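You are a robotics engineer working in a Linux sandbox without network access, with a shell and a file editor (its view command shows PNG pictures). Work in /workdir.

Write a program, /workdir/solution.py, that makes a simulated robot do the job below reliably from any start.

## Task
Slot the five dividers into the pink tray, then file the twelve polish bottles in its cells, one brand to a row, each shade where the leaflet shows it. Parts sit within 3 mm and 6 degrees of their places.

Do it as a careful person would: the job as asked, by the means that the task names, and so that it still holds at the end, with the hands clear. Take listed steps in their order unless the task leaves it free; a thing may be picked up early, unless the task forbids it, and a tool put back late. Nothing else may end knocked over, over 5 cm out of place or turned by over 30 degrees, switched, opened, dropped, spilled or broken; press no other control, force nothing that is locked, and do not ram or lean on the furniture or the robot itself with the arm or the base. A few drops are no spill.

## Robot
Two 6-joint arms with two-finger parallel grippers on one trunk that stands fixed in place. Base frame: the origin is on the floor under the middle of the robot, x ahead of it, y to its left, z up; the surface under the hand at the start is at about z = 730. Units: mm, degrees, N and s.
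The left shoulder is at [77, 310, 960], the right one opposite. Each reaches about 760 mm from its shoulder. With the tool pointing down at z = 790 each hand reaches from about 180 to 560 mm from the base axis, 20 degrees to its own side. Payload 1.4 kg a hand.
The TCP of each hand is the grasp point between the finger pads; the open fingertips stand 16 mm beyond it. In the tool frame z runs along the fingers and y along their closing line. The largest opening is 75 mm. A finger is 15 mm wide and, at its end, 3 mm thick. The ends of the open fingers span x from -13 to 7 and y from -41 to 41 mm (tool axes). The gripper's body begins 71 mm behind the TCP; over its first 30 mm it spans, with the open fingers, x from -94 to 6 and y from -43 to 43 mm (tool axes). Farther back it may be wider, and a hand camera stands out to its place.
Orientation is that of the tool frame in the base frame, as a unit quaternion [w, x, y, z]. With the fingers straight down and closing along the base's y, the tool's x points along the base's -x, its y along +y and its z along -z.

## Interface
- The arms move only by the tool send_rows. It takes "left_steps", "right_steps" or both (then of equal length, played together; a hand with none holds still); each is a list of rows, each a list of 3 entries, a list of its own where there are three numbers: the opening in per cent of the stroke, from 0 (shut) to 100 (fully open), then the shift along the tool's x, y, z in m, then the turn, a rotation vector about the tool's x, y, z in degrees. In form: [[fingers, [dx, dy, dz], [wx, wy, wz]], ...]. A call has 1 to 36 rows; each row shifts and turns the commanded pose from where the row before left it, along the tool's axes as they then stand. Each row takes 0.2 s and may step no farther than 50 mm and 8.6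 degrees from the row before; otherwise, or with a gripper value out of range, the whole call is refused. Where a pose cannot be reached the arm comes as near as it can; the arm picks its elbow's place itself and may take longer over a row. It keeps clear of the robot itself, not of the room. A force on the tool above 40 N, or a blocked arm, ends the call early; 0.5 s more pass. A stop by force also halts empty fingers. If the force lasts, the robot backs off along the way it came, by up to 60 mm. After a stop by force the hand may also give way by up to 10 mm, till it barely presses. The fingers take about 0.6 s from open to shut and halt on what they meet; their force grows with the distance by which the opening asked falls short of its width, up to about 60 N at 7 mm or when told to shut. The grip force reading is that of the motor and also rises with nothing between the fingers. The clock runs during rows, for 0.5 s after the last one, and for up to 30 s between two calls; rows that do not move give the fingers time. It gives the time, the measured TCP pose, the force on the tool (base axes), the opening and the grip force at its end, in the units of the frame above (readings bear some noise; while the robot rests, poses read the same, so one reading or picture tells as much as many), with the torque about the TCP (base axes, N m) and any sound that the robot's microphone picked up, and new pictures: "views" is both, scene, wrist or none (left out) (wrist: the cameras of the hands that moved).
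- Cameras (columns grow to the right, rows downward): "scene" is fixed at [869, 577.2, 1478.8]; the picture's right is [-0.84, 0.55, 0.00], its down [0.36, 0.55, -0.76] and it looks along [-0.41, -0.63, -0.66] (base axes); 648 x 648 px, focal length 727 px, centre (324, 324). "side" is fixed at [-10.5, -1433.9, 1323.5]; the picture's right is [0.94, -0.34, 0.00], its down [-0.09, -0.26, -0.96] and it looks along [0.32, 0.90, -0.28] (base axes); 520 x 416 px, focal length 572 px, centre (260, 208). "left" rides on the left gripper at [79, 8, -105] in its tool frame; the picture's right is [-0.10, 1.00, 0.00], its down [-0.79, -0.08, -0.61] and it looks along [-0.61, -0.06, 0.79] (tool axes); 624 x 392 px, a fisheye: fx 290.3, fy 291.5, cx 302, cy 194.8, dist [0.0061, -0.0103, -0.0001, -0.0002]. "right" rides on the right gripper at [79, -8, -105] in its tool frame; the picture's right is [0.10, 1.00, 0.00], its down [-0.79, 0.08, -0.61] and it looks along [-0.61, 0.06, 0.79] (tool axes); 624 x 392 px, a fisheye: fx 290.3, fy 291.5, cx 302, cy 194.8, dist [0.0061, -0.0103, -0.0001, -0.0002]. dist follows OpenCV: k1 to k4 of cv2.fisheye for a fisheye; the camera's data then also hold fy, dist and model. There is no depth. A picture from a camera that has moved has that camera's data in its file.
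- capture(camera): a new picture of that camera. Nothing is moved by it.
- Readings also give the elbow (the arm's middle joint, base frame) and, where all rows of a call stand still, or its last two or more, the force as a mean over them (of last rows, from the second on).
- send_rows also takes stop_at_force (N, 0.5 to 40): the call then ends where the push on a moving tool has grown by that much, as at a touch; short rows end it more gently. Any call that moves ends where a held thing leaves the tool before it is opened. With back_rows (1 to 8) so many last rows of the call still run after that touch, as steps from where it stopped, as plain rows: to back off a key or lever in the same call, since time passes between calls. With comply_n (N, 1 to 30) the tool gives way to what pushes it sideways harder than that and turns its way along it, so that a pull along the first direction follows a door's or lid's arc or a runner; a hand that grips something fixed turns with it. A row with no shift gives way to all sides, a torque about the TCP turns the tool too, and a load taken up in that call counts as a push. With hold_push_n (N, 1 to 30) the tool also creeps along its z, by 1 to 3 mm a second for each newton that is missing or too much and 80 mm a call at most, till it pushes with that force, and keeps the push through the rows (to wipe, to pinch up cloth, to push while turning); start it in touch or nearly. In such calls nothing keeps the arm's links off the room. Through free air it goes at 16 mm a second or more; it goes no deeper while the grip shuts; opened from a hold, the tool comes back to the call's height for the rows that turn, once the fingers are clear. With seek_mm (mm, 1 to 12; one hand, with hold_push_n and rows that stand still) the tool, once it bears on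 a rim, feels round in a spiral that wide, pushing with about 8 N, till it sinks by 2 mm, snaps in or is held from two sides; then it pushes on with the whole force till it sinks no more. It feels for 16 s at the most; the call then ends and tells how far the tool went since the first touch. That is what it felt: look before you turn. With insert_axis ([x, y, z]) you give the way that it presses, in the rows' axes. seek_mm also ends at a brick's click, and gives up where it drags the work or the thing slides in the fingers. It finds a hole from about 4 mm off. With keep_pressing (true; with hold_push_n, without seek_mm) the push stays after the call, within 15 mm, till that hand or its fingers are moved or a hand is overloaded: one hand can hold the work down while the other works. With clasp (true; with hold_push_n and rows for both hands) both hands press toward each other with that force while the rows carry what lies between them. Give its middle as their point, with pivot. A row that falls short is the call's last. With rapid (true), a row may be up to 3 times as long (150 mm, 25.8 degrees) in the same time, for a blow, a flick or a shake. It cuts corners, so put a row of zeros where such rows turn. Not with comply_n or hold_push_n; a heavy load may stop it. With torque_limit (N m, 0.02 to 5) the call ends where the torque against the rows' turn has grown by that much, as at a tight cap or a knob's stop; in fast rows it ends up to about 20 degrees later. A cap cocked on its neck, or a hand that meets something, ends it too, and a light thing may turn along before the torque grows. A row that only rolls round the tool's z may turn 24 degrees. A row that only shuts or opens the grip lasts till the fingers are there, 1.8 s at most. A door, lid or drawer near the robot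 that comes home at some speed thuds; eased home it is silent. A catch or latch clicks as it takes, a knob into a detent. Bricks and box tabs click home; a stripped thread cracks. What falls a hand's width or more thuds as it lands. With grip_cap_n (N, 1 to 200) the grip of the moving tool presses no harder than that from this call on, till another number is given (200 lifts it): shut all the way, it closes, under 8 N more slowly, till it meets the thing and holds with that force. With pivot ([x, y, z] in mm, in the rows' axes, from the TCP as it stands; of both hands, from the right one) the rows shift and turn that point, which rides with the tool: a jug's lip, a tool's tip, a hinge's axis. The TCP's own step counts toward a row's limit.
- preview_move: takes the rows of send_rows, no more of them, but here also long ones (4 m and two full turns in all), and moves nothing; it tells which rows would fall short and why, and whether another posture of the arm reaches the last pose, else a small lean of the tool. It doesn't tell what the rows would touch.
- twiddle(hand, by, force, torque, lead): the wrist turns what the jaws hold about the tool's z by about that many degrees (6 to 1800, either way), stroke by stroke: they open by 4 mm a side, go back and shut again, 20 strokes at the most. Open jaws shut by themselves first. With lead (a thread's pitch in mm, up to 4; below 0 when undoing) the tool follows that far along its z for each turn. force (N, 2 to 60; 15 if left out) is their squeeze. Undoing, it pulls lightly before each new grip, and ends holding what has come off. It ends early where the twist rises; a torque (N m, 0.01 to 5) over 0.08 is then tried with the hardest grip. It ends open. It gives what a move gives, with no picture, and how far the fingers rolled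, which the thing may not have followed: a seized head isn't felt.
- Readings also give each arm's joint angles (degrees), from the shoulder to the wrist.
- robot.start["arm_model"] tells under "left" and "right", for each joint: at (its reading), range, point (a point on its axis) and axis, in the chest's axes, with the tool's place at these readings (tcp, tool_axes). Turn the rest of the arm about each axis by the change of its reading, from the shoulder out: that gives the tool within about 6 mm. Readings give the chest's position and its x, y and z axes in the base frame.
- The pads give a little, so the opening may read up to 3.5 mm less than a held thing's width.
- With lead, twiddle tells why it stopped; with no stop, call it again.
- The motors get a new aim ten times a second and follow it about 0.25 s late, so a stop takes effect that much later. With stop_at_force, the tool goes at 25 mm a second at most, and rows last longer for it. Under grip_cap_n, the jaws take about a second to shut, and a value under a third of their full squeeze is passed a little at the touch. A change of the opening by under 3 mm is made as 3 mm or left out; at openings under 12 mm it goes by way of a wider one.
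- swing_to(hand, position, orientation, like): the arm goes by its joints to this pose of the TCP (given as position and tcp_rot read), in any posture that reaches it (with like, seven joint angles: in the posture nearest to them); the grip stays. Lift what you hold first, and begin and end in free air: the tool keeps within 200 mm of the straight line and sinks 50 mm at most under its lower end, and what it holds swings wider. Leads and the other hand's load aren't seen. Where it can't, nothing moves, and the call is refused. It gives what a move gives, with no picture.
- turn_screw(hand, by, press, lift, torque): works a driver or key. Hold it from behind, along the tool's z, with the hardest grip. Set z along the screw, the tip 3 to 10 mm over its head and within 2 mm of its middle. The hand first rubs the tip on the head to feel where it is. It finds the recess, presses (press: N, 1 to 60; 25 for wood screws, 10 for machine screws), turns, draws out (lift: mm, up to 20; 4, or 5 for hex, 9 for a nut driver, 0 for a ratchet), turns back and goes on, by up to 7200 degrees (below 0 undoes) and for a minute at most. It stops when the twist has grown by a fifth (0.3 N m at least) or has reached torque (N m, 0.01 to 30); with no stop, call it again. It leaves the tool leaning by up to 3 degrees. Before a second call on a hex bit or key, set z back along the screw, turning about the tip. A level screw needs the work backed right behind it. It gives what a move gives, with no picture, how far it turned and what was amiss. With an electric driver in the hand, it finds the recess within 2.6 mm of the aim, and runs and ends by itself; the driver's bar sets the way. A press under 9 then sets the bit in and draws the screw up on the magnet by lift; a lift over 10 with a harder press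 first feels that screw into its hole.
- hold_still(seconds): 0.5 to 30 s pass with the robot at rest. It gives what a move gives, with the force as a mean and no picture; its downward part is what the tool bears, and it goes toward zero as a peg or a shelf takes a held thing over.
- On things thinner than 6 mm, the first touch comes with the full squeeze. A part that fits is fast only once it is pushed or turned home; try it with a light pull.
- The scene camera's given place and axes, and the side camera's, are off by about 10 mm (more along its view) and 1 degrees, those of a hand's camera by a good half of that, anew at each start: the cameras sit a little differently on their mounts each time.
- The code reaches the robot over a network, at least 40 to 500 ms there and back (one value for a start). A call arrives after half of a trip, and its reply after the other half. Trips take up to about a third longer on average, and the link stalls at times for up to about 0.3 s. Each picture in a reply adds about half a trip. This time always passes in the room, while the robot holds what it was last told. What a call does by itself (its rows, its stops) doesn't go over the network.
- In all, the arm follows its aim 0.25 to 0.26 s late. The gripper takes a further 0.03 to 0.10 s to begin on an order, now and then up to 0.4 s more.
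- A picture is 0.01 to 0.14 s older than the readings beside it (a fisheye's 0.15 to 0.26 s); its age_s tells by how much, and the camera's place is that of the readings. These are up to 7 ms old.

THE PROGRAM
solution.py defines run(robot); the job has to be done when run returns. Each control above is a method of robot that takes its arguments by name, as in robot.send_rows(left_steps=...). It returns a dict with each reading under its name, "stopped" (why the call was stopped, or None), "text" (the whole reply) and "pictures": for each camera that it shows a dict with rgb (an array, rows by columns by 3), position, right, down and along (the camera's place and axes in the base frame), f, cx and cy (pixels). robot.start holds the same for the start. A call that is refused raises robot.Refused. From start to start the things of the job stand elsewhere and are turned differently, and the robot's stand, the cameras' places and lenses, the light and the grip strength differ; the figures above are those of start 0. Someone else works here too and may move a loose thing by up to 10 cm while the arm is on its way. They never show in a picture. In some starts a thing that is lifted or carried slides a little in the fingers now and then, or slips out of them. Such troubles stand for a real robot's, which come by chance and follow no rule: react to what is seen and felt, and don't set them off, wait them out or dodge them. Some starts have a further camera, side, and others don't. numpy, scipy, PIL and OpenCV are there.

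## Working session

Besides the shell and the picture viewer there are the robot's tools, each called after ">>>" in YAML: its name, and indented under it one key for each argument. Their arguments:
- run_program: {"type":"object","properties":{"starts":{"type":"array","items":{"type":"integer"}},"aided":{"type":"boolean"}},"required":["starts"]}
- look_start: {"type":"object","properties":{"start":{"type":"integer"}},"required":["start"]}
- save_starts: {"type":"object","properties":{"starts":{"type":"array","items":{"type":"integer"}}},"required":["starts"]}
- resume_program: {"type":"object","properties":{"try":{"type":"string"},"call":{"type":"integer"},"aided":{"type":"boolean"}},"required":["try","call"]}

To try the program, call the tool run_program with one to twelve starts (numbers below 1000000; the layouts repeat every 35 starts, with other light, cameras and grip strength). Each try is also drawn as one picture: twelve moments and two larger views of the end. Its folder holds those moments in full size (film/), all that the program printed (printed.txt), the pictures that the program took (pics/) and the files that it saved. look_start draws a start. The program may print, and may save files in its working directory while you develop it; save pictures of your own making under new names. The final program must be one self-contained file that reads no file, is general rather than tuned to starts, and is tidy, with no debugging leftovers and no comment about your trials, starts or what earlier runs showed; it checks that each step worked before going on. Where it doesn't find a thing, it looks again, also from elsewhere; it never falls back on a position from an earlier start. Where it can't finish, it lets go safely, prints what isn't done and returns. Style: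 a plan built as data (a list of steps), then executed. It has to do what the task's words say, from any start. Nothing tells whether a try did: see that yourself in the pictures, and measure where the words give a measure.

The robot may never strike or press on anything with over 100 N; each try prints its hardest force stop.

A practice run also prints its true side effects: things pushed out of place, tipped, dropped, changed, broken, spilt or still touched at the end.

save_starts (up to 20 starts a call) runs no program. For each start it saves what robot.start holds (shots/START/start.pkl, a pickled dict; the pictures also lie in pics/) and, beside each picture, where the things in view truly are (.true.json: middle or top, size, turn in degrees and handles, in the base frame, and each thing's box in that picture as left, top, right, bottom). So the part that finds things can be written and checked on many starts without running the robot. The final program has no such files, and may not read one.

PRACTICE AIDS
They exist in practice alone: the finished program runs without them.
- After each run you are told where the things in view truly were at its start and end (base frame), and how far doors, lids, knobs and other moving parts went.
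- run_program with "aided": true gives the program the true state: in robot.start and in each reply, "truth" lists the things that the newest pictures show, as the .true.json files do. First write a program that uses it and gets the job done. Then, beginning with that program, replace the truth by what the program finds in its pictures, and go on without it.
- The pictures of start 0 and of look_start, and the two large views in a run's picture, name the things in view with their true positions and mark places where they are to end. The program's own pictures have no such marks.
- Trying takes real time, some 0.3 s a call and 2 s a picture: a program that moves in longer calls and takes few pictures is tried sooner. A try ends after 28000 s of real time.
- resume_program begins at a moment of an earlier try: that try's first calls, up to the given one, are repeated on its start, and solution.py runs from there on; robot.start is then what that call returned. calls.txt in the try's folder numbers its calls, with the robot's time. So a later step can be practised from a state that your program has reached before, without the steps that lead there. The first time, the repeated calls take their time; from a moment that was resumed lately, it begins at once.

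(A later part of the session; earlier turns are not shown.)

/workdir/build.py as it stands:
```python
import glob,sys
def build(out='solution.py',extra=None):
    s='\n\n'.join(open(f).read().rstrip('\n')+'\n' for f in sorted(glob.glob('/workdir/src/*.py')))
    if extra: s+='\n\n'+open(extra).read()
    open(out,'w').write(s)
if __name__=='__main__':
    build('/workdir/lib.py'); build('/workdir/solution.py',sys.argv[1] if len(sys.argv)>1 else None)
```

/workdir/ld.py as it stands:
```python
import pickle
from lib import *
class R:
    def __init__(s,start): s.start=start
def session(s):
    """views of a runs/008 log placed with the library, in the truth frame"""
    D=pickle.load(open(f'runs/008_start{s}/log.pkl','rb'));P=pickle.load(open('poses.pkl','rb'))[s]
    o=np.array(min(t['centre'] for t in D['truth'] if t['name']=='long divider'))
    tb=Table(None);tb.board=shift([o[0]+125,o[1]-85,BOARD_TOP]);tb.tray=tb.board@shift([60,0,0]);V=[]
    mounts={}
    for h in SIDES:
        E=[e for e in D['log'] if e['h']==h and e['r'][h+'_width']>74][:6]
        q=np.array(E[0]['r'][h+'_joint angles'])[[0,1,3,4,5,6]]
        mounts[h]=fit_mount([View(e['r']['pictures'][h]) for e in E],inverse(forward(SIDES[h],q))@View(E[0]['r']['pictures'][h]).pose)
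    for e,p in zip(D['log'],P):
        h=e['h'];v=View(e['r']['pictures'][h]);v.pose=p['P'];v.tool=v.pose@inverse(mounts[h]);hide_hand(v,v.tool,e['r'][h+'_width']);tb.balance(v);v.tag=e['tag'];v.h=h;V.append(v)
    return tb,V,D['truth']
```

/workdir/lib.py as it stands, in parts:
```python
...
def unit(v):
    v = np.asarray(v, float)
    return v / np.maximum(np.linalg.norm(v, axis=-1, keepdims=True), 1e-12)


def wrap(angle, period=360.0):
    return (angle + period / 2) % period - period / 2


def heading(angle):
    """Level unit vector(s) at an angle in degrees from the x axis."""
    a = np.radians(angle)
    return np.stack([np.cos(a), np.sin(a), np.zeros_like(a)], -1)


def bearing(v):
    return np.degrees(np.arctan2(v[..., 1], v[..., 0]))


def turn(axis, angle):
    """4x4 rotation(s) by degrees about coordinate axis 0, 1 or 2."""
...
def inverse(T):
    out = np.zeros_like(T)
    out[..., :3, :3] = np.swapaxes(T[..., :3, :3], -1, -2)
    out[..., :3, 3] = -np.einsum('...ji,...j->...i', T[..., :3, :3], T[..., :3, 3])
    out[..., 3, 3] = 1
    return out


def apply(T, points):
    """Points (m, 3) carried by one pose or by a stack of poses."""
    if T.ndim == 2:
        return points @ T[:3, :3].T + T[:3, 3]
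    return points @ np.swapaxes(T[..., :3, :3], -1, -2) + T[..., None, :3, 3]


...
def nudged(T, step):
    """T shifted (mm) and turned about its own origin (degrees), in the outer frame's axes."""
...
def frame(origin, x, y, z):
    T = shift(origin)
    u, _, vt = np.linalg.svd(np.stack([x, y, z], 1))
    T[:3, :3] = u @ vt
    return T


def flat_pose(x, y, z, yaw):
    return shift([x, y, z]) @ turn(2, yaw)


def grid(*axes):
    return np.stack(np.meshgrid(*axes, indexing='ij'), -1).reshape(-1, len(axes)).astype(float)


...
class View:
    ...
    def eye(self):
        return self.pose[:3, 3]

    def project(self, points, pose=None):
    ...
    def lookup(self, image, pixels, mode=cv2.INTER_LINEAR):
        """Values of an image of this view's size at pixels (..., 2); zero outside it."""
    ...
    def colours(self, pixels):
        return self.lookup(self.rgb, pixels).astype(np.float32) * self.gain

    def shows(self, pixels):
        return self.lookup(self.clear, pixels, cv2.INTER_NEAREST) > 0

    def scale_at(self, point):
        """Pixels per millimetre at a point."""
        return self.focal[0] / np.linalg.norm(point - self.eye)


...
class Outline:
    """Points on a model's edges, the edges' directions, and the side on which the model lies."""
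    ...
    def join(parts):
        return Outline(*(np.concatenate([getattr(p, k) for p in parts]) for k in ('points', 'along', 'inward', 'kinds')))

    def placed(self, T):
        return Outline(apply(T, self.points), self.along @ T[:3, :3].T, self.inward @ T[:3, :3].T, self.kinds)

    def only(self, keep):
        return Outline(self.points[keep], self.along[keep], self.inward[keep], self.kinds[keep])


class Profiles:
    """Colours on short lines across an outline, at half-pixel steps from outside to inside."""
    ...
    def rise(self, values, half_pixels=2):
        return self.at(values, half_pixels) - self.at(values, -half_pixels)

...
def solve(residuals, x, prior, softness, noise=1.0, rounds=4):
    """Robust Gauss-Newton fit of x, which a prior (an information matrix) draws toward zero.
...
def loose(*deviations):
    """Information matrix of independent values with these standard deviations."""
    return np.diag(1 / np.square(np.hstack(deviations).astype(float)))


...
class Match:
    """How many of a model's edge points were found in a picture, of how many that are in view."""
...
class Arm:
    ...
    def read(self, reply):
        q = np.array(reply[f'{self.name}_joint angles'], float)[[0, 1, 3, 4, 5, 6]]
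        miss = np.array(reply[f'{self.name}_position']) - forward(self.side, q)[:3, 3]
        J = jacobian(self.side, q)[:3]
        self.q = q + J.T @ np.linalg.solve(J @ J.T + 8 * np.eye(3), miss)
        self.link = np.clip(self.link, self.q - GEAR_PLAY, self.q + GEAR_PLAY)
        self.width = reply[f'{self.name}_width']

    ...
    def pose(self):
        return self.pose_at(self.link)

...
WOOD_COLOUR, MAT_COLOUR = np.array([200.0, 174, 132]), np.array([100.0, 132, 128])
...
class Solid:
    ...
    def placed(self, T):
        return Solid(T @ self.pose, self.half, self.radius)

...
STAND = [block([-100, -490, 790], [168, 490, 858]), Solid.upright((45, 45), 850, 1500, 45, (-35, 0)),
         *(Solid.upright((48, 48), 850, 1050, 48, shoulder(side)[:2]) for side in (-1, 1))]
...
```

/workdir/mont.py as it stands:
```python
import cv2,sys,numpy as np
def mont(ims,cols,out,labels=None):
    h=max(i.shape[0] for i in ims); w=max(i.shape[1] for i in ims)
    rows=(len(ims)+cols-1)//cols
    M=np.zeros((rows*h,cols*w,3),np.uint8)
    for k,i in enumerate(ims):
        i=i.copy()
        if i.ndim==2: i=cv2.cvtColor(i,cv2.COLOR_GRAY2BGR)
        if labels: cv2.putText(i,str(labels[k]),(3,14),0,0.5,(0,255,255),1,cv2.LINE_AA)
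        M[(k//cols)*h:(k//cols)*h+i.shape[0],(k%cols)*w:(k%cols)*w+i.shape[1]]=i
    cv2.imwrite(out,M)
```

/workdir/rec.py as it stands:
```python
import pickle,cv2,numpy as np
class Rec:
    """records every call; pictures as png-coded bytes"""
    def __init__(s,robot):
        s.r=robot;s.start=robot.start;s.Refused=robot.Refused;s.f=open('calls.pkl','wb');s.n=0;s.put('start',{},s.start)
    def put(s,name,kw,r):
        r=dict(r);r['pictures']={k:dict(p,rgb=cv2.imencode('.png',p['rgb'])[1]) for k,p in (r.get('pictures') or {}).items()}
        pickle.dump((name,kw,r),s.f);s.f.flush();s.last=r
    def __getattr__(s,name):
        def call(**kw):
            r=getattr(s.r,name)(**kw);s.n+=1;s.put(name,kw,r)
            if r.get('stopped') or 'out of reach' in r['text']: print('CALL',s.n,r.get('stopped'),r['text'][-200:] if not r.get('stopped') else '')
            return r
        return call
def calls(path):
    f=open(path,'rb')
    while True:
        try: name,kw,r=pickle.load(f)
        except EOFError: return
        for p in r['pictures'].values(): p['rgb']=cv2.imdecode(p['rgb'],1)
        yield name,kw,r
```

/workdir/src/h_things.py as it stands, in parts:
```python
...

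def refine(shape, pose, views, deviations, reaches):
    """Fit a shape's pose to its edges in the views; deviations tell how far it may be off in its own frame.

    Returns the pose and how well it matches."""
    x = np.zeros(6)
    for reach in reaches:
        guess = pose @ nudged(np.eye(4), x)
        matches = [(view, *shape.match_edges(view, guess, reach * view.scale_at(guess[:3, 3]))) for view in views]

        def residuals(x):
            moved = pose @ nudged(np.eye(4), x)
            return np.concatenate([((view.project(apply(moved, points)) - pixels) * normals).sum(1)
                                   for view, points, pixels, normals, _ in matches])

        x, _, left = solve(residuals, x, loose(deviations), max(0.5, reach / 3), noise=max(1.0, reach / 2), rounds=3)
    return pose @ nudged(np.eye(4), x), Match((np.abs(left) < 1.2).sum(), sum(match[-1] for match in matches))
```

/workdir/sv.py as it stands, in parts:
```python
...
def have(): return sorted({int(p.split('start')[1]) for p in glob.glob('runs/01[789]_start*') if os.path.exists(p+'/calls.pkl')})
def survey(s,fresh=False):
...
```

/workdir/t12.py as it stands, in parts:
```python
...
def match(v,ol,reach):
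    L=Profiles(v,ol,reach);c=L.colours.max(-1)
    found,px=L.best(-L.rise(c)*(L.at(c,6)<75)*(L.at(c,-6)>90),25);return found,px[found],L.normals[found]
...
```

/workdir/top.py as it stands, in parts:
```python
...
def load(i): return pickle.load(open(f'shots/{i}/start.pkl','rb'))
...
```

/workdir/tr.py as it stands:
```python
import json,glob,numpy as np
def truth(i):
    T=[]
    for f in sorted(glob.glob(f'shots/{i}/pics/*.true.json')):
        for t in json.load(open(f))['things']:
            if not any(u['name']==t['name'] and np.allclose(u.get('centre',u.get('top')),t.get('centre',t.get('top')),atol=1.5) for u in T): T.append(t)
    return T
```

View /workdir/v/b.png

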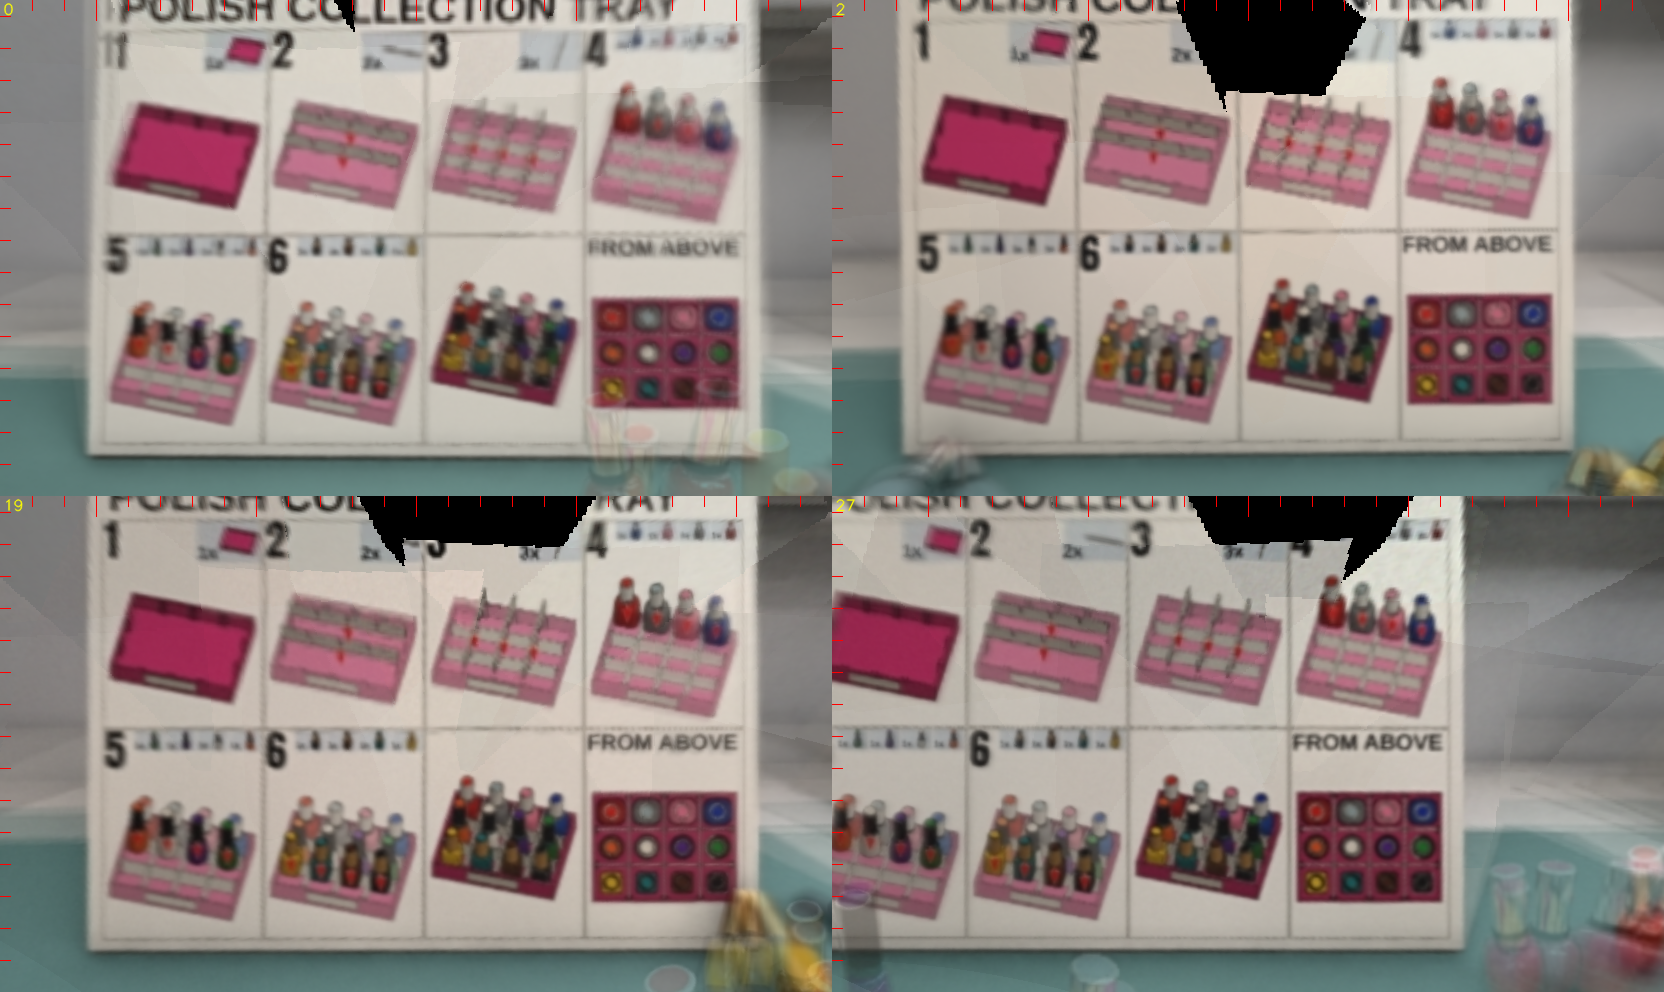

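```bash
cd /workdir
cat > t36.py <<'E'
from ld import *
from mont import mont
import sys,os
if not os.path.exists('cache/sess.pkl'):
    pickle.dump({s:session(s) for s in(101,102,105,110,111,124)},open('cache/sess.pkl','wb'))
SS=pickle.load(open('cache/sess.pkl','rb'));ims=[];lab=[]
for size in(80,72):
  C=[]
  for s,(tb,V,T) in SS.items():
    for t in T:
        if 'bottle' not in t['name'] or t['size'][2]!=size or t['tilt']>2: continue
        b=np.array(t['centre']);b[2]=t['foot_top_z'][0]
        for v in V:
            d=v.eye-(b+40*Z);el=np.degrees(np.arctan2(d[2],np.hypot(*d[:2])))
            px=v.project(b+grid([-15,15],[-15,15],[0,85]))
            if v.shows(px).all(): C.append((np.linalg.norm(d)/np.sin(np.radians(el))**4,v,b,t,el))
  C.sort(key=lambda c:c[0]);k=5
  for _,v,b,t,el in C[:14]:
    yy,xx=np.mgrid[27:-27:-1/k,-27:27:1/k]
    P=apply(flat_pose(*b,t['yaw']),np.stack([xx,yy,0*xx+15],-1))
    im=np.clip(v.lookup(v.rgb,v.project(P),cv2.INTER_CUBIC)*v.gain,0,255).astype(np.uint8)[...,::-1].copy()
    ims.append(im);lab.append('el%d az%d'%(el,wrap(bearing(v.eye-b)-t['yaw'])))
mont(ims,7,'v/b.png',lab)
E
python3 t36.py
```

```text
(no output)
```

View /workdir/v/b.png

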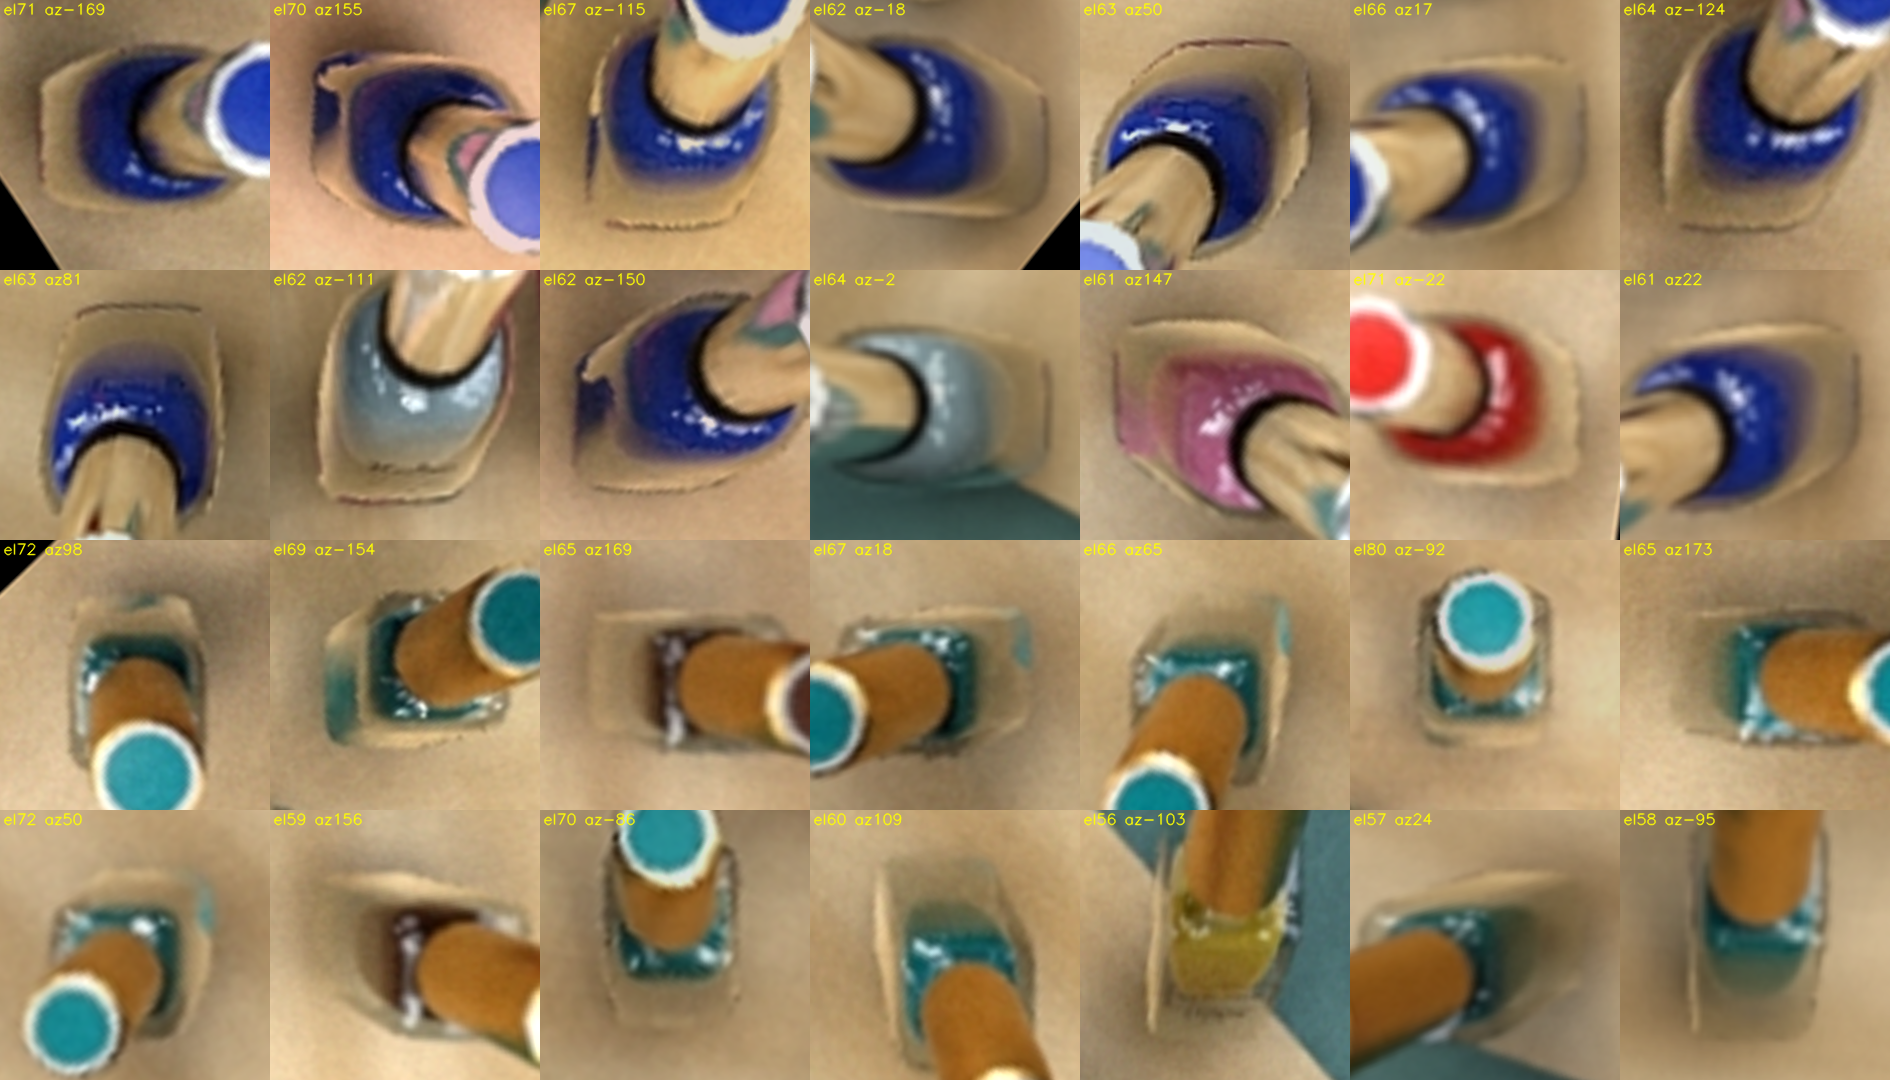

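```bash
cd /workdir && cat > src/j_bottle.py <<'E'
# ----------------------------------------------------------------- bottles


def hull_points(profile, squareness=2.0, depth=1.0):
    """Points round a convex body, from its half widths at several heights and the shape of its section."""
    circle = heading(np.arange(4, 360, 9.0))[:, :2]
    section = circle / np.linalg.norm(circle, squareness, axis=1, keepdims=True) * [1, depth]
    return np.vstack([np.c_[half * section, np.full(len(section), z)] for z, half in profile])


def silhouettes(parts, eye, spacing=2.0):
    """The edges of stacked convex parts that can be seen from the eye; glass hides nothing."""
    sight = unit(40 * Z - eye)
    across = unit(np.cross(sight, X if abs(sight[2]) > 0.7 else Z))
    axes = np.stack([across, np.cross(sight, across), sight], 1)

    def flat(points):
        seen = (points - eye) @ axes
        return seen[:, :2] / seen[:, 2:] * np.linalg.norm(40 * Z - eye)

    lines, covers = [], []
    for kind in sorted(parts, key=lambda kind: abs(np.clip(eye[2], *parts[kind][[0, -1], 2]) - eye[2]) - (kind == 'glass')):
        order = cv2.convexHull(np.float32(flat(parts[kind])), returnPoints=False).ravel()
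        loop = parts[kind][np.r_[order, order[0]]]
        corners = flat(loop)
        sides = np.diff(corners, axis=0)
        run = np.r_[0, np.cumsum(np.linalg.norm(sides, axis=1))]
        at = np.linspace(0, run[-1], int(run[-1] / spacing), endpoint=False)
        points = np.stack([np.interp(at, run, loop[:, k]) for k in range(3)], 1)
        line = Outline(points, unit(np.roll(points, -1, 0) - np.roll(points, 1, 0)), unit(points.mean(0) - points),
                       np.full(len(points), kind))
        for normals, limits in covers:
            line = line.only((flat(line.points) @ normals.T - limits).max(1, initial=-1) > 1)
        lines.append(line)
        if kind != 'glass':
            normals = unit(sides[:, ::-1] * [1, -1])
            covers.append((normals, (normals * corners[:-1]).sum(1)))
    return Outline.join(lines)
E
python3 build.py; cat > bm.py <<'E'
from lib import *
P={80:dict(cap=[47,9.1,79.3,8.8],collar=[43,9.6,47,9.6],liquid=[6,8,10,10.5,20,12.7,30,13.5,37,12.5,43,9,3,.94],glass=[0,15.5,2,16.5,20,16.3,32,15.5,39,13.5,43,10,5,.94]),
84:dict(cap=[44,8.6,83.5,8.3],collar=[40,8.8,44,8.8],liquid=[4,8,7,10.5,14,11.8,24,11.2,34,10,40,8,2,1],glass=[0,13,2,14.3,8,14.5,20,13.5,34,12,40,9,2,1]),
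72:dict(cap=[38,8.6,71.5,8.2],liquid=[6,6,10,8,20,9.8,28,10.3,32,9.8,36,7,5,1],glass=[0,12.3,2,13,20,13,31,13,34,12,37,8,7,1])}
def part(k,p):
    p=np.array(p,float)
    return hull_points(p.reshape(-1,2)) if k in('cap','collar') else hull_points(p[:-2].reshape(-1,2),p[-2],p[-1])
def parts(p): return {k:part(k,v) for k,v in p.items()}
E
cat > t37.py <<'E'
from bm import *
import pickle,sys,os
from mont import mont
SS=pickle.load(open('cache/sess.pkl','rb'));ims=[];lab=[]
if os.path.exists('cache/P.pkl'): P=pickle.load(open('cache/P.pkl','rb'))
rng=np.random.default_rng(int(sys.argv[1]))
for size in(80,84,72):
  C=[]
  for s,(tb,V,T) in SS.items():
    for t in T:
        if 'bottle' not in t['name'] or t['size'][2]!=size or t['tilt']>2: continue
        b=np.array(t['centre']);b[2]=t['foot_top_z'][0]
        for v in V:
            d=v.eye-(b+40*Z);el=np.degrees(np.arctan2(d[2],np.hypot(*d[:2])))
            px=v.project(b+grid([-15,15],[-15,15],[0,85]))
            if v.shows(px).all() and np.linalg.norm(d)<240: C.append((rng.random(),v,b,t,el))
  C.sort(key=lambda c:c[0]);k=4
  for _,v,b,t,el in C[:9]:
    T=flat_pose(*b,t['yaw']);o=silhouettes(parts(P[size]),apply(inverse(T),v.eye)).placed(T)
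    c=b+38*Z;d=unit(c-v.eye);r=unit(np.cross(d,Z));u=np.cross(r,d)
    zz,uu=np.mgrid[50:-45:-1/k,-26:26:1/k]
    im=np.clip(v.lookup(v.rgb,v.project(c+uu[...,None]*r+zz[...,None]*u),cv2.INTER_CUBIC)*v.gain,0,255).astype(np.uint8)[...,::-1].copy()
    q=o.points-v.eye;q=q/(q@d)[:,None]*np.linalg.norm(c-v.eye)
    for p,kind in zip(q,o.kinds): cv2.circle(im,(int((p@r+26)*k*16),int((50-p@u)*k*16)),16,dict(cap=(0,255,0),collar=(0,0,255),liquid=(255,255,255),glass=(255,0,0))[kind],-1,cv2.LINE_AA,4)
    ims.append(im);lab.append('el%d az%d'%(el,wrap(bearing(v.eye-b)-t['yaw'])))
mont(ims,9,'v/b.png',lab)
E
python3 t37.py 0
```

```text
(no output)
```

View /workdir/v/b.png

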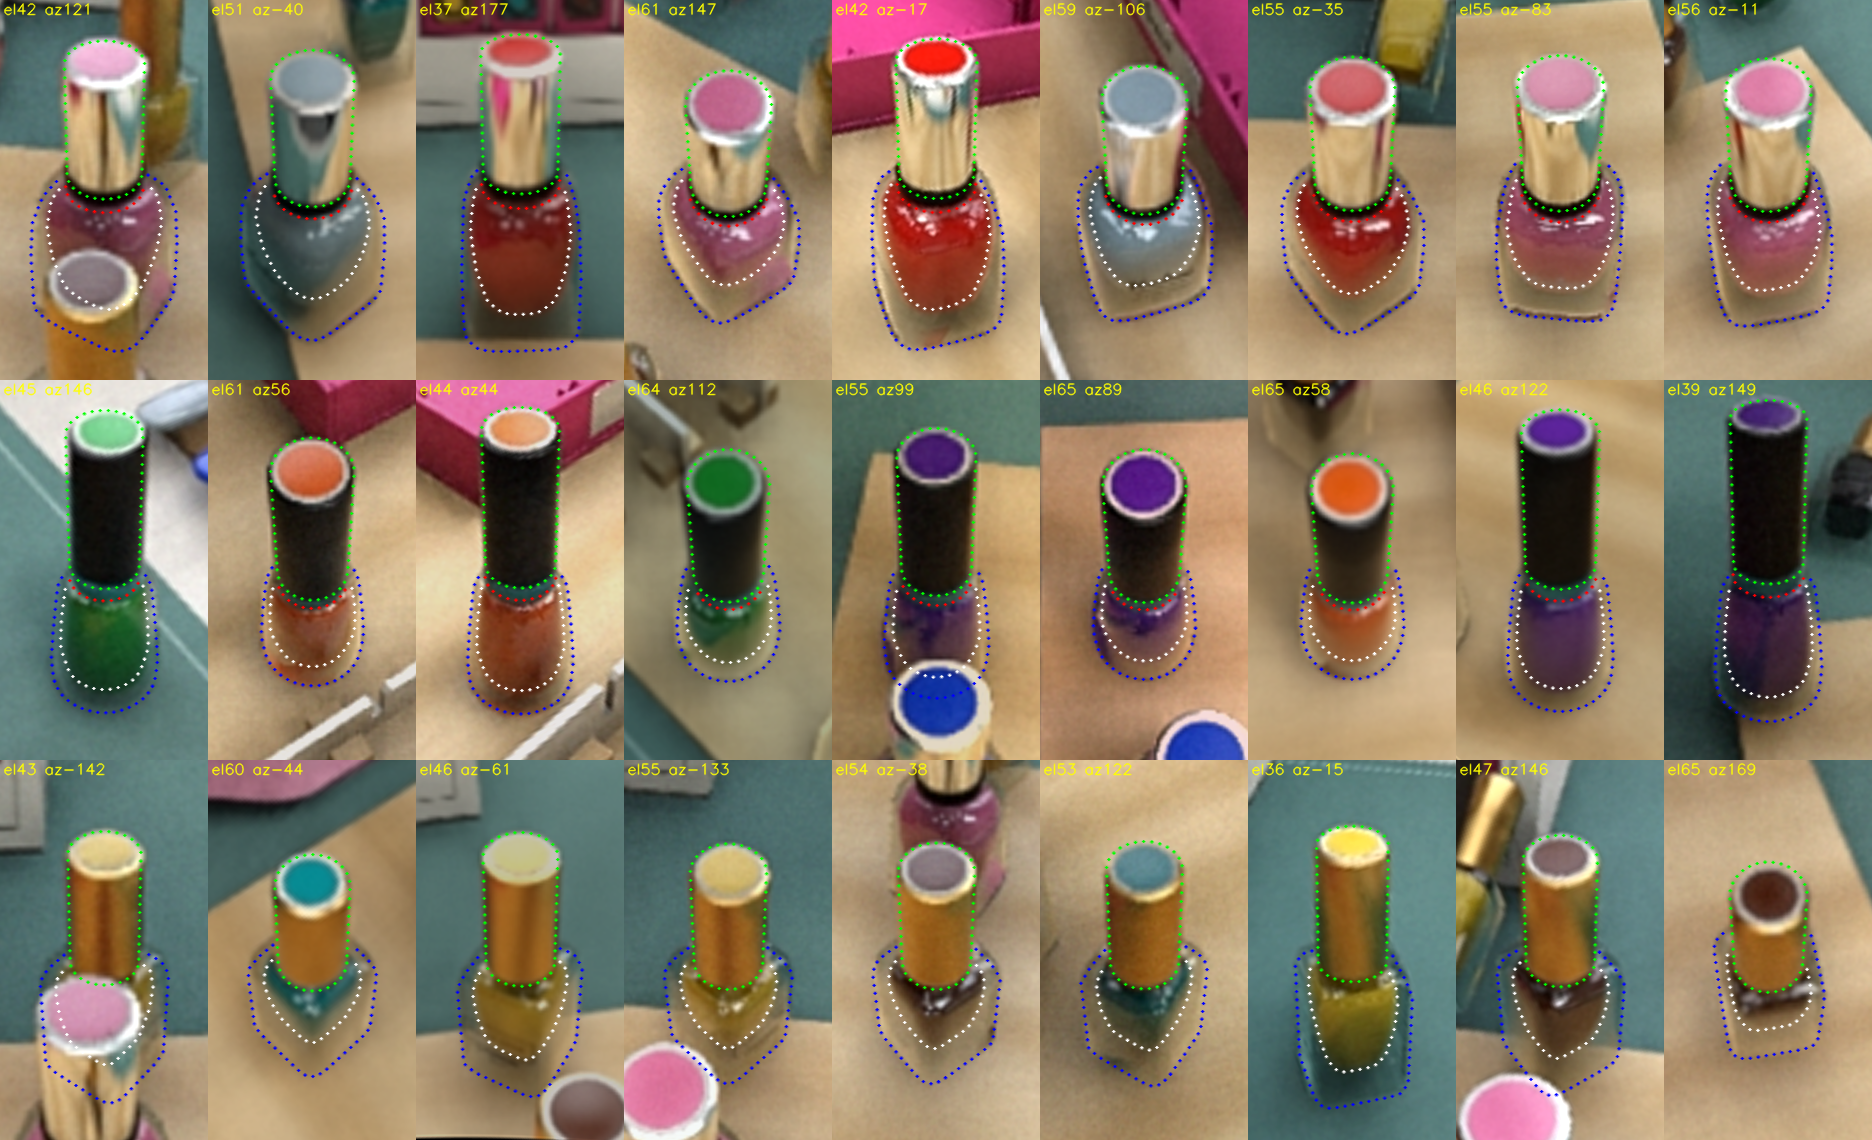

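```bash
cd /workdir && cat > inst.py <<'E'
from sv import *
import json
NAMES='red grey pink blue orange white purple green yellow teal brown black'.split()
def ordered(i):
    """truth bottles of a layout in shade order"""
    best=[]
    for j in range(i%35,40,35):
        for f in glob.glob(f'shots/{j}/pics/*.true.json'):
            B=[t for t in json.load(open(f))['things'] if 'bottle' in t['name']]
            if len(B)>len(best): best=B
    return best
def instances():
    """(session, shade, truth, base point, yaw, views)"""
    out=[]
    for s,(tb,V,T) in pickle.load(open('cache/sess.pkl','rb')).items():
        B=ordered(s);assert len(B)==11,s
        for n,t in zip(NAMES,B): out.append((s,n,t,np.array(t['centre']),t['yaw'],V))
    for s in have():
        tb,V,A,T=survey(s);B=ordered(s)
        if len(B)<11: print('short',s,len(B));continue
        for n,t in zip(NAMES,B):
            u=min(T,key=lambda u:np.linalg.norm(np.array(u['centre'])-t['centre']));out.append((s,n,t,u['c'],u['y'],V))
    return out
E
cat > t38.py <<'E'
from inst import *
np.set_printoptions(precision=0,suppress=True,linewidth=200)
D={}
def lab(c): return cv2.cvtColor(np.float32(np.clip(c,0,255)/255).reshape(-1,1,3),cv2.COLOR_RGB2Lab).reshape(c.shape)
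for s,n,t,c,y,V in instances():
    H=t['size'][2]
    for v in V:
        if np.linalg.norm(v.eye-c)>480: continue
        if t['tilt']<2:
            b=c-H/2*Z;d=v.eye-c;el=np.degrees(np.arctan2(d[2],np.hypot(*d[:2])))
            for k,z,r in(('liquid',17,3),('disc',H,2),('cap',H-26,3),('collar',{80:37,84:35,72:0}[H],0)):
                if k!='disc' and el>55 or k=='collar': continue
                px=v.project(b+z*Z+grid([-r,0,r],[-r,0,r],[0]))
                if v.shows(px).all(): D.setdefault((k,n),[]).append(np.median(v.colours(px),0))
        elif t['tilt']>70:
            print(s,n,t['tilt'],t['foot_top_z'],end=' | ') if v is V[3] else 0
print()
for k in('liquid','disc','cap'):
    for n in NAMES[:11]:
        C=np.array(D[k,n]);L=lab(C);print(k,n,len(C),np.median(C,0),'lab',np.percentile(L,[10,50,90],axis=0).T.tolist().__repr__()[:0],*np.percentile(L,[10,50,90],axis=0).T)
E
python3 t38.py
```

```text
102 grey 91 [729.0, 764.0] | 110 grey 91 [729.0, 762.0] | 1 grey 91 [729.0, 762.0] | 2 grey 91 [729.0, 764.0] | 3 grey 91 [729.0, 762.0] | 5 grey 91 [729.0, 762.0] | 5 pink 91 [729.0, 762.0] | 12 red 91 [729.0, 764.0] | 20 grey 87 [728.0, 771.0] | 21 pink 91 [729.0, 762.0] | 
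liquid red 117 [132.  41.  25.] lab  [26. 31. 37.] [31. 40. 46.] [24. 31. 37.]
liquid grey 78 [90. 84. 75.] lab  [27. 35. 48.] [-4. -1.  7.] [ 0.  4. 10.]
liquid pink 68 [147.  76.  78.] lab  [35. 41. 46.] [26. 29. 34.] [ 6. 13. 17.]
liquid blue 74 [46. 45. 80.] lab  [13. 20. 24.] [ 7. 12. 16.] [-30. -24. -13.]
liquid orange 132 [156.  66.  26.] lab  [30. 40. 45.] [27. 35. 41.] [31. 41. 46.]
liquid white 29 [144. 128. 106.] lab  [46. 54. 57.] [-3.  2.  5.] [ 4. 16. 17.]
liquid purple 84 [72. 39. 77.] lab  [16. 21. 28.] [11. 20. 28.] [-25. -16.  -5.]
liquid green 61 [50. 85. 36.] lab  [28. 32. 36.] [-31. -24. -19.] [20. 24. 27.]
liquid yellow 89 [123.  95.  25.] lab  [33. 42. 52.] [-2.  3.  9.] [30. 41. 48.]
liquid teal 55 [48. 75. 65.] lab  [22. 29. 36.] [-17. -13.  -9.] [1. 4. 6.]
liquid brown 114 [72. 48. 29.] lab  [16. 22. 53.] [ 6.  9. 13.] [13. 16. 20.]
disc red 122 [225.  93.  88.] lab  [44. 56. 69.] [35. 51. 70.] [14. 27. 55.]
disc grey 92 [190. 208. 217.] lab  [70. 82. 90.] [-7. -5. -2.] [-11.  -7.  -3.]
disc pink 95 [237. 162. 196.] lab  [62. 75. 86.] [17. 31. 43.] [-12.  -7.  -3.]
disc blue 101 [ 32.  61. 173.] lab  [25. 31. 52.] [14. 32. 38.] [-70. -61. -39.]
disc orange 158 [233. 121.  55.] lab  [55. 64. 74.] [21. 37. 50.] [28. 53. 66.]
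disc white 55 [228. 222. 223.] lab  [77. 89. 98.] [-2.  0.  3.] [-1.  0.  3.]
disc purple 101 [ 98.  43. 150.] lab  [24. 32. 41.] [25. 43. 51.] [-57. -48. -31.]
disc green 74 [ 85. 170.  96.] lab  [55. 63. 78.] [-56. -41. -28.] [19. 29. 43.]
disc yellow 79 [234. 216. 119.] lab  [77. 86. 97.] [-16.  -8.  -2.] [34. 52. 76.]
disc teal 90 [ 35. 139. 146.] lab  [45. 53. 61.] [-27. -23. -16.] [-15. -13.  -9.]
disc brown 125 [134. 104.  96.] lab  [26. 47. 58.] [ 7. 12. 17.] [ 3.  9. 20.]
cap red 112 [194. 160. 115.] lab  [52. 68. 76.] [ 3.  6. 24.] [12. 27. 31.]
cap grey 75 [196. 139. 120.] lab  [51. 62. 74.] [ 4.  8. 52.] [ 0. 23. 29.]
cap pink 71 [194. 162. 118.] lab  [58. 68. 76.] [ 2.  5. 16.] [20. 28. 31.]
cap blue 65 [181. 152. 107.] lab  [55. 64. 72.] [2. 5. 7.] [20. 27. 31.]
cap orange 125 [23. 16. 13.] lab  [4. 5. 7.] [1. 2. 3.] [1. 3. 4.]
cap white 28 [18. 15. 11.] lab  [3. 4. 6.] [-1.  0.  1.] [1. 2. 3.]
cap purple 83 [17. 13.  9.] lab  [3. 4. 5.] [0. 1. 1.] [1. 2. 3.]
cap green 58 [19. 17. 13.] lab  [4. 5. 6.] [-1.  1.  1.] [1. 2. 4.]
cap yellow 81 [142.  90.  31.] lab  [38. 43. 51.] [12. 17. 22.] [36. 42. 47.]
cap teal 54 [147.  88.  28.] lab  [36. 43. 50.] [15. 18. 23.] [36. 42. 47.]
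cap brown 108 [146.  89.  29.] lab  [38. 43. 49.] [14. 18. 26.] [36. 42. 47.]
```

```bash
cd /workdir && python3 - <<'E'
p='src/h_things.py';s=open(p).read()
a=s.index("def refine(")
s=s[:a]+'''def refine(shape, pose, views, deviations, reaches, about=None):
    """Fit a shape's pose to its edges in the views, searching so many millimetres wide in turn.

    The deviations tell how far it may be off, along and about the axes of a frame (its own, if none is given).
    Returns the pose and how well it matches."""
    about = pose if about is None else about
    within, x = inverse(about) @ pose, np.zeros(6)

    def moved(x):
        return about @ nudged(np.eye(4), x) @ within

    for reach in reaches:
        guess = moved(x)
        matches = [(view, *shape.match_edges(view, guess, reach * view.scale_at(guess[:3, 3]))) for view in views]

        def residuals(x):
            trial = moved(x)
            return np.concatenate([((view.project(apply(trial, points)) - pixels) * normals).sum(1)
                                   for view, points, pixels, normals, _ in matches])

        x, _, left = solve(residuals, x, loose(deviations), max(0.5, reach / 3), noise=max(1.0, reach / 2), rounds=2)
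    return moved(x), Match((np.abs(left) < 1.2).sum(), sum(match[-1] for match in matches))
'''
open(p,'w').write(s)
p='src/j_bottle.py';s=open(p).read()
s=s.replace('''

def hull_points''','''

def perceived(colours):
    """Lab values of colours, with lightness counting half."""
    flat = np.float32(np.clip(colours, 0, 255) / 255).reshape(-1, 1, 3)
    return cv2.cvtColor(flat, cv2.COLOR_RGB2Lab).reshape(np.shape(colours)) * np.float32([0.5, 1, 1])


PALETTE = perceived(grid(*[np.arange(4, 256, 8)] * 3))


def palette_index(colours):
    levels = np.clip(colours, 0, 255).astype(np.int32) >> 3
    return levels[..., 0] << 10 | levels[..., 1] << 5 | levels[..., 2]


def tone(colour, lights, wood=(0,), glare=(0,), tolerance=7.0):
    """For each palette entry, its likeness to a colour in several lights, with mirrored wood and glare on it."""
    light, wood, glare = grid(lights, wood, glare).T[..., None]
    looks = perceived((light * np.array(colour) + wood * WOOD_COLOUR) * (1 - glare) + 235 * glare)
    apart = np.min([np.square(PALETTE - look).sum(1) for look in looks], 0)
    return np.float32(1 / (1 + apart / (2 * tolerance ** 2)) ** 2)


GROUND = np.max([tone(WOOD_COLOUR, (0.7, 0.85, 1, 1.15, 1.3), tolerance=4), tone(MAT_COLOUR, (0.7, 0.85, 1, 1.2), tolerance=3),
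                 tone((235, 230, 225), (0.7, 0.85, 1, 1.1), tolerance=4), tone((235, 65, 155), (0.5, 0.7, 0.9, 1.1))], 0)


def hull_points''')
s+='''

class Brand:
    """The make of a bottle: its parts from the glass up, and the colours of its cap and collar."""

    def __init__(self, half, turns, parts, tones):
        self.half, self.turns, self.parts, self.tones = half, turns, parts, tones
        self.neck, self.height = parts['cap'][[0, -1], 2]
        self.width = 2 * parts['cap'][-1, 0]
        circle = heading(np.arange(0, 360, 18.0))
        self.ring = Outline(circle * (self.width / 2 - 1.2) + (self.height + 0.5) * Z, np.cross(Z, circle), -circle,
                            np.full(len(circle), 'ring'))


BLACK_TONE = tone((22, 18, 15), (0.6, 1, 1.6), glare=(0, 0.1))
SILVER = Brand((16.5, 15.5), (0, 180), {
    'glass': hull_points([(0, 15.5), (2, 16.5), (20, 16.3), (32, 15.5), (39, 13.5), (43, 10)], 5, 0.94),
    'liquid': hull_points([(6, 8), (10, 10.5), (20, 12.7), (30, 13.5), (37, 12.5), (43, 9)], 3, 0.94),
    'collar': hull_points([(43, 9.6), (47, 9.6)]),
    'cap': hull_points([(47, 9.1), (79.3, 8.8)])}, {'collar': BLACK_TONE})
BLACK = Brand((14.5, 14.5), range(0, 360, 15), {
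    'liquid': hull_points([(4, 8), (7, 10.5), (14, 11.8), (24, 11.2), (34, 10), (40, 8)]),
    'collar': hull_points([(40, 8.8), (44, 8.8)]),
    'cap': hull_points([(44, 8.6), (83.5, 8.3)])}, {'collar': tone((50, 110, 110), (0.6, 1, 1.3)), 'cap': BLACK_TONE})
GOLD = Brand((13.0, 13.0), range(0, 360, 90), {
    'glass': hull_points([(0, 12.3), (2, 13), (31, 13), (34, 12), (37, 8)], 7),
    'liquid': hull_points([(6, 6), (10, 8), (20, 9.8), (28, 10.3), (32, 9.8), (36, 7)], 5),
    'cap': hull_points([(38, 8.6), (71.5, 8.2)])}, {'cap': tone((150, 95, 30), (0.6, 0.8, 1, 1.25, 1.5), glare=(0, 0.15))})


class Bottle:
    """One shade of a brand."""

    def __init__(self, brand, colour):
        self.brand, self.colour = brand, np.array(colour, float)
        self.tones = dict(brand.tones, liquid=tone(colour, (0.35, 0.5, 0.7), (0.03, 0.2), (0, 0.15)),
                          ring=tone(colour, (0.8, 1.05), glare=(0, 0.2, 0.4, 0.55)))

    def outline(self, eye, spacing):
        outline = silhouettes({kind: part for kind, part in self.brand.parts.items() if kind != 'glass'}, eye, spacing)
        if unit(eye - self.brand.height * Z)[2] < 0.25:
            return outline
        return Outline.join([outline.only(outline.points[:, 2] < self.brand.height - 2), self.brand.ring])

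    def match_edges(self, view, pose, reach):
        outline = self.outline(apply(inverse(pose), view.eye), max(2.0, 2.5 / view.scale_at(pose[:3, 3])))
        lines = Profiles(view, outline.placed(pose), max(reach, 1.5))
        index, looks = palette_index(lines.colours), perceived(lines.colours)
        like = np.full(index.shape, 0.2, np.float32)
        for kind, likeness in self.tones.items():
            like[outline.kinds == kind] = likeness[index[outline.kinds == kind]]
        inside, outside = np.maximum(lines.at(like, 3), lines.at(like, 5)), lines.at(like, -4)
        step = np.linalg.norm(lines.rise(looks), axis=-1) * np.sqrt(inside) * (inside >= outside)
        white = lines.colours.min(-1)
        ridge = 0.2 * (lines.at(white, 0) - np.maximum(lines.at(white, -4), lines.at(white, 4))) * np.sqrt(lines.at(like, 6))
        found, pixels = lines.best(np.where((outline.kinds == 'ring')[:, None], ridge, step), 3.5)
        return outline.points[found], pixels[found], lines.normals[found], view.shows(lines.pixels).sum()


BOTTLES = {'red': Bottle(SILVER, (215, 35, 25)), 'grey': Bottle(SILVER, (150, 175, 190)),
           'pink': Bottle(SILVER, (240, 125, 175)), 'blue': Bottle(SILVER, (20, 50, 175)),
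           'orange': Bottle(BLACK, (235, 100, 25)), 'white': Bottle(BLACK, (225, 222, 220)),
           'purple': Bottle(BLACK, (90, 30, 150)), 'green': Bottle(BLACK, (40, 150, 55)),
           'yellow': Bottle(GOLD, (230, 195, 30)), 'teal': Bottle(GOLD, (15, 135, 145)),
           'brown': Bottle(GOLD, (85, 40, 25)), 'black': Bottle(GOLD, (28, 26, 28))}
'''
open(p,'w').write(s)
E
python3 build.py; cat > t39.py <<'E'
from inst import *
import time
np.set_printoptions(precision=2,suppress=True,linewidth=200)
R={};t0=time.time();rng=np.random.default_rng(0);RES={}
for s,n,t,c,y,V in instances():
    if t['tilt']>2 or s<100: continue
    B=BOTTLES[n];T=flat_pose(*(c-t['size'][2]/2*Z),y)
    W=[v for v in V if np.linalg.norm(v.eye-c)<270 and v.shows(v.project(apply(T,grid([-10,10],[-10,10],[10,80])))).all()]
    if len(W)<3: continue
    P,m=refine(B,T,W,(3,3,.05,.02,.02,.02),(2,1.2))
    for v in W:
        p,m=refine(B,nudged(P,np.r_[rng.normal(0,1.5,2),0,0,0,0]),[v],(6,6,.05,.02,.02,.02),(5,2.5,1.2));d=p[:3,3]-P[:3,3];u=heading(bearing(c-v.eye))
        R.setdefault(n,[]).append([d@u,d@np.cross(Z,u),m.share])
print(time.time()-t0)
for n,r in R.items(): r=np.array(r);print(n,len(r),'mean',r.mean(0),'sd',r.std(0),'max',np.abs(r[:,:2]).max(0),'minshare',r[:,2].min().round(2))
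E
python3 t39.py
```

```text
3.2260913848876953
red 28 mean [ 0.43 -0.03  0.6 ] sd [0.66 0.21 0.08] max [1.5  0.78] minshare 0.35
pink 23 mean [ 0.53 -0.03  0.57] sd [0.67 0.23 0.06] max [1.79 0.52] minshare 0.44
blue 36 mean [0.65 0.18 0.59] sd [0.77 0.8  0.09] max [2.98 4.24] minshare 0.25
orange 41 mean [-0.16  0.06  0.77] sd [0.47 0.33 0.1 ] max [2.26 0.91] minshare 0.54
white 8 mean [-0.25  0.08  0.5 ] sd [0.59 0.17 0.06] max [1.7  0.43] minshare 0.4
purple 24 mean [0.08 0.15 0.67] sd [0.31 0.59 0.1 ] max [0.86 2.86] minshare 0.52
green 23 mean [-0.1   0.22  0.72] sd [0.98 0.65 0.1 ] max [3.91 3.  ] minshare 0.45
yellow 17 mean [ 0.37 -0.03  0.72] sd [0.54 0.26 0.09] max [1.75 0.75] minshare 0.55
teal 25 mean [0.22 0.01 0.65] sd [0.36 0.24 0.08] max [0.8  0.67] minshare 0.46
brown 18 mean [ 0.17 -0.    0.7 ] sd [0.33 0.22 0.06] max [1.2  0.51] minshare 0.59
grey 15 mean [0.7  0.07 0.53] sd [0.9  0.29 0.14] max [2.16 0.62] minshare 0.12
```

```bash
cd /workdir && cat > t40.py <<'E'
from inst import *
from bm import P,part
from scipy.optimize import least_squares
np.set_printoptions(precision=1,suppress=True,linewidth=200)
I=[]
for s,n,t,c,y,V in instances():
    if t['tilt']>2 or n in('white','grey'): continue
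    T=flat_pose(*(c-t['size'][2]/2*Z),y)
    W=[v for v in V if np.linalg.norm(v.eye-c)<280 and v.shows(v.project(apply(T,grid([-10,10],[-10,10],[10,80])))).all()]
    if len(W)>=3 and s>100: I.append((n,int(t['size'][2]),T,W))
def signed(pts,eye,Q):
    sight=unit(40*Z-eye);a=unit(np.cross(sight,X if abs(sight[2])>.7 else Z));ax=np.stack([a,np.cross(sight,a),sight],1)
    f=lambda p:((p-eye)@ax)[:,:2]/((p-eye)@ax)[:,2:]*np.linalg.norm(40*Z-eye)
    c=f(pts);c=c[cv2.convexHull(np.float32(c),returnPoints=False).ravel()];N=unit((np.roll(c,-1,0)-c)[:,::-1]*[1,-1]);return (f(Q)@N.T-(N*c).sum(1)).max(1)
for H,br in((80,SILVER),(84,BLACK),(72,GOLD)):
  ring=[br.width/2-1.2,br.height+.5]
  for it in range(3):
    M={}
    for n,h,T,W in I:
        if h!=H: continue
        B=BOTTLES[n];T,m=refine(B,T,W,(3,3,.05,.02,.02,.02),(2,1.2))
        for v in W:
            eye=apply(inverse(T),v.eye);sc=v.scale_at(T[:3,3]+40*Z);o=B.outline(eye,max(2.0,2.5/v.scale_at(T[:3,3])));pts,px,nr,_=B.match_edges(v,T,1.3*sc)
            k=np.array([np.abs(o.points-p).sum(1).argmin() for p in pts],int);n3=unit(np.cross(o.along[k],pts-eye))
            g=((v.project(apply(T,pts+.1*n3))-v.project(apply(T,pts)))*nr).sum(1)/.1;Q=pts+n3*(((px-v.project(apply(T,pts)))*nr).sum(1)/g)[:,None]
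            for kind in set(o.kinds[k]): M.setdefault(kind,[]).append((eye,Q[o.kinds[k]==kind]))
    for kind,L in M.items():
        if kind=='ring':
            r=least_squares(lambda p:np.concatenate([signed(hull_points([(p[1],p[0])]),e,Q) for e,Q in L]),ring,loss='cauchy',f_scale=.3,diff_step=1e-3);ring=r.x
            c=heading(np.arange(0,360,18.));br.ring.points=c*ring[0]+ring[1]*Z
            if it==2: print(H,'ring',ring,np.median(abs(r.fun)).round(2))
            continue
        p0=np.array(P[H][kind],float);w=np.ones(len(p0))*1.
        if kind=='liquid':
            w[2:-4:2]=100;w[-2:]=(100,1000) if H==84 else (1,10 if H==80 else 1000)
        r=least_squares(lambda p:np.r_[np.concatenate([signed(part(kind,p),e,Q) for e,Q in L]),(p-p0)*w*.3],p0,loss='cauchy',f_scale=.3,diff_step=3e-3,max_nfev=8);P[H][kind]=r.x;br.parts[kind]=part(kind,r.x)
        if it==2: print(H,kind,r.x.round(2).tolist(),np.median(abs(r.fun)).round(2),len(r.fun))
pickle.dump(P,open('cache/P.pkl','wb'))
E
time python3 t40.py
```

```text
80 collar [44.83, 9.82, 48.52, 10.2] 0.19 1289
80 liquid [7.79, 10.56, 10.0, 11.23, 20.0, 13.13, 30.0, 14.09, 35.86, 13.71, 43.59, 9.34, 2.64, 0.94] 0.23 2329
80 ring [ 8.1 79.3] 0.31
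80 cap [48.53, 8.95, 79.3, 8.96] 0.29 2120
84 collar [39.86, 8.92, 43.88, 8.05] 0.19 963
84 liquid [13.51, 10.87, 5.21, 10.52, 14.0, 10.67, 24.0, 10.5, 34.0, 9.99, 39.4, 6.27, 2.02, 1.0] 0.27 1987
84 ring [ 7.  84.1] 0.22
84 cap [43.99, 8.25, 83.53, 8.53] 0.25 2918
72 liquid [7.65, 6.54, 10.0, 7.53, 20.0, 9.51, 28.0, 10.11, 32.0, 10.13, 36.09, 6.93, 3.99, 1.0] 0.27 1194
72 ring [ 7.  71.9] 0.25
72 cap [38.64, 8.46, 71.51, 8.53] 0.23 1845
real	0m26.472s
user	0m30.836s
sys	0m0.308s
```

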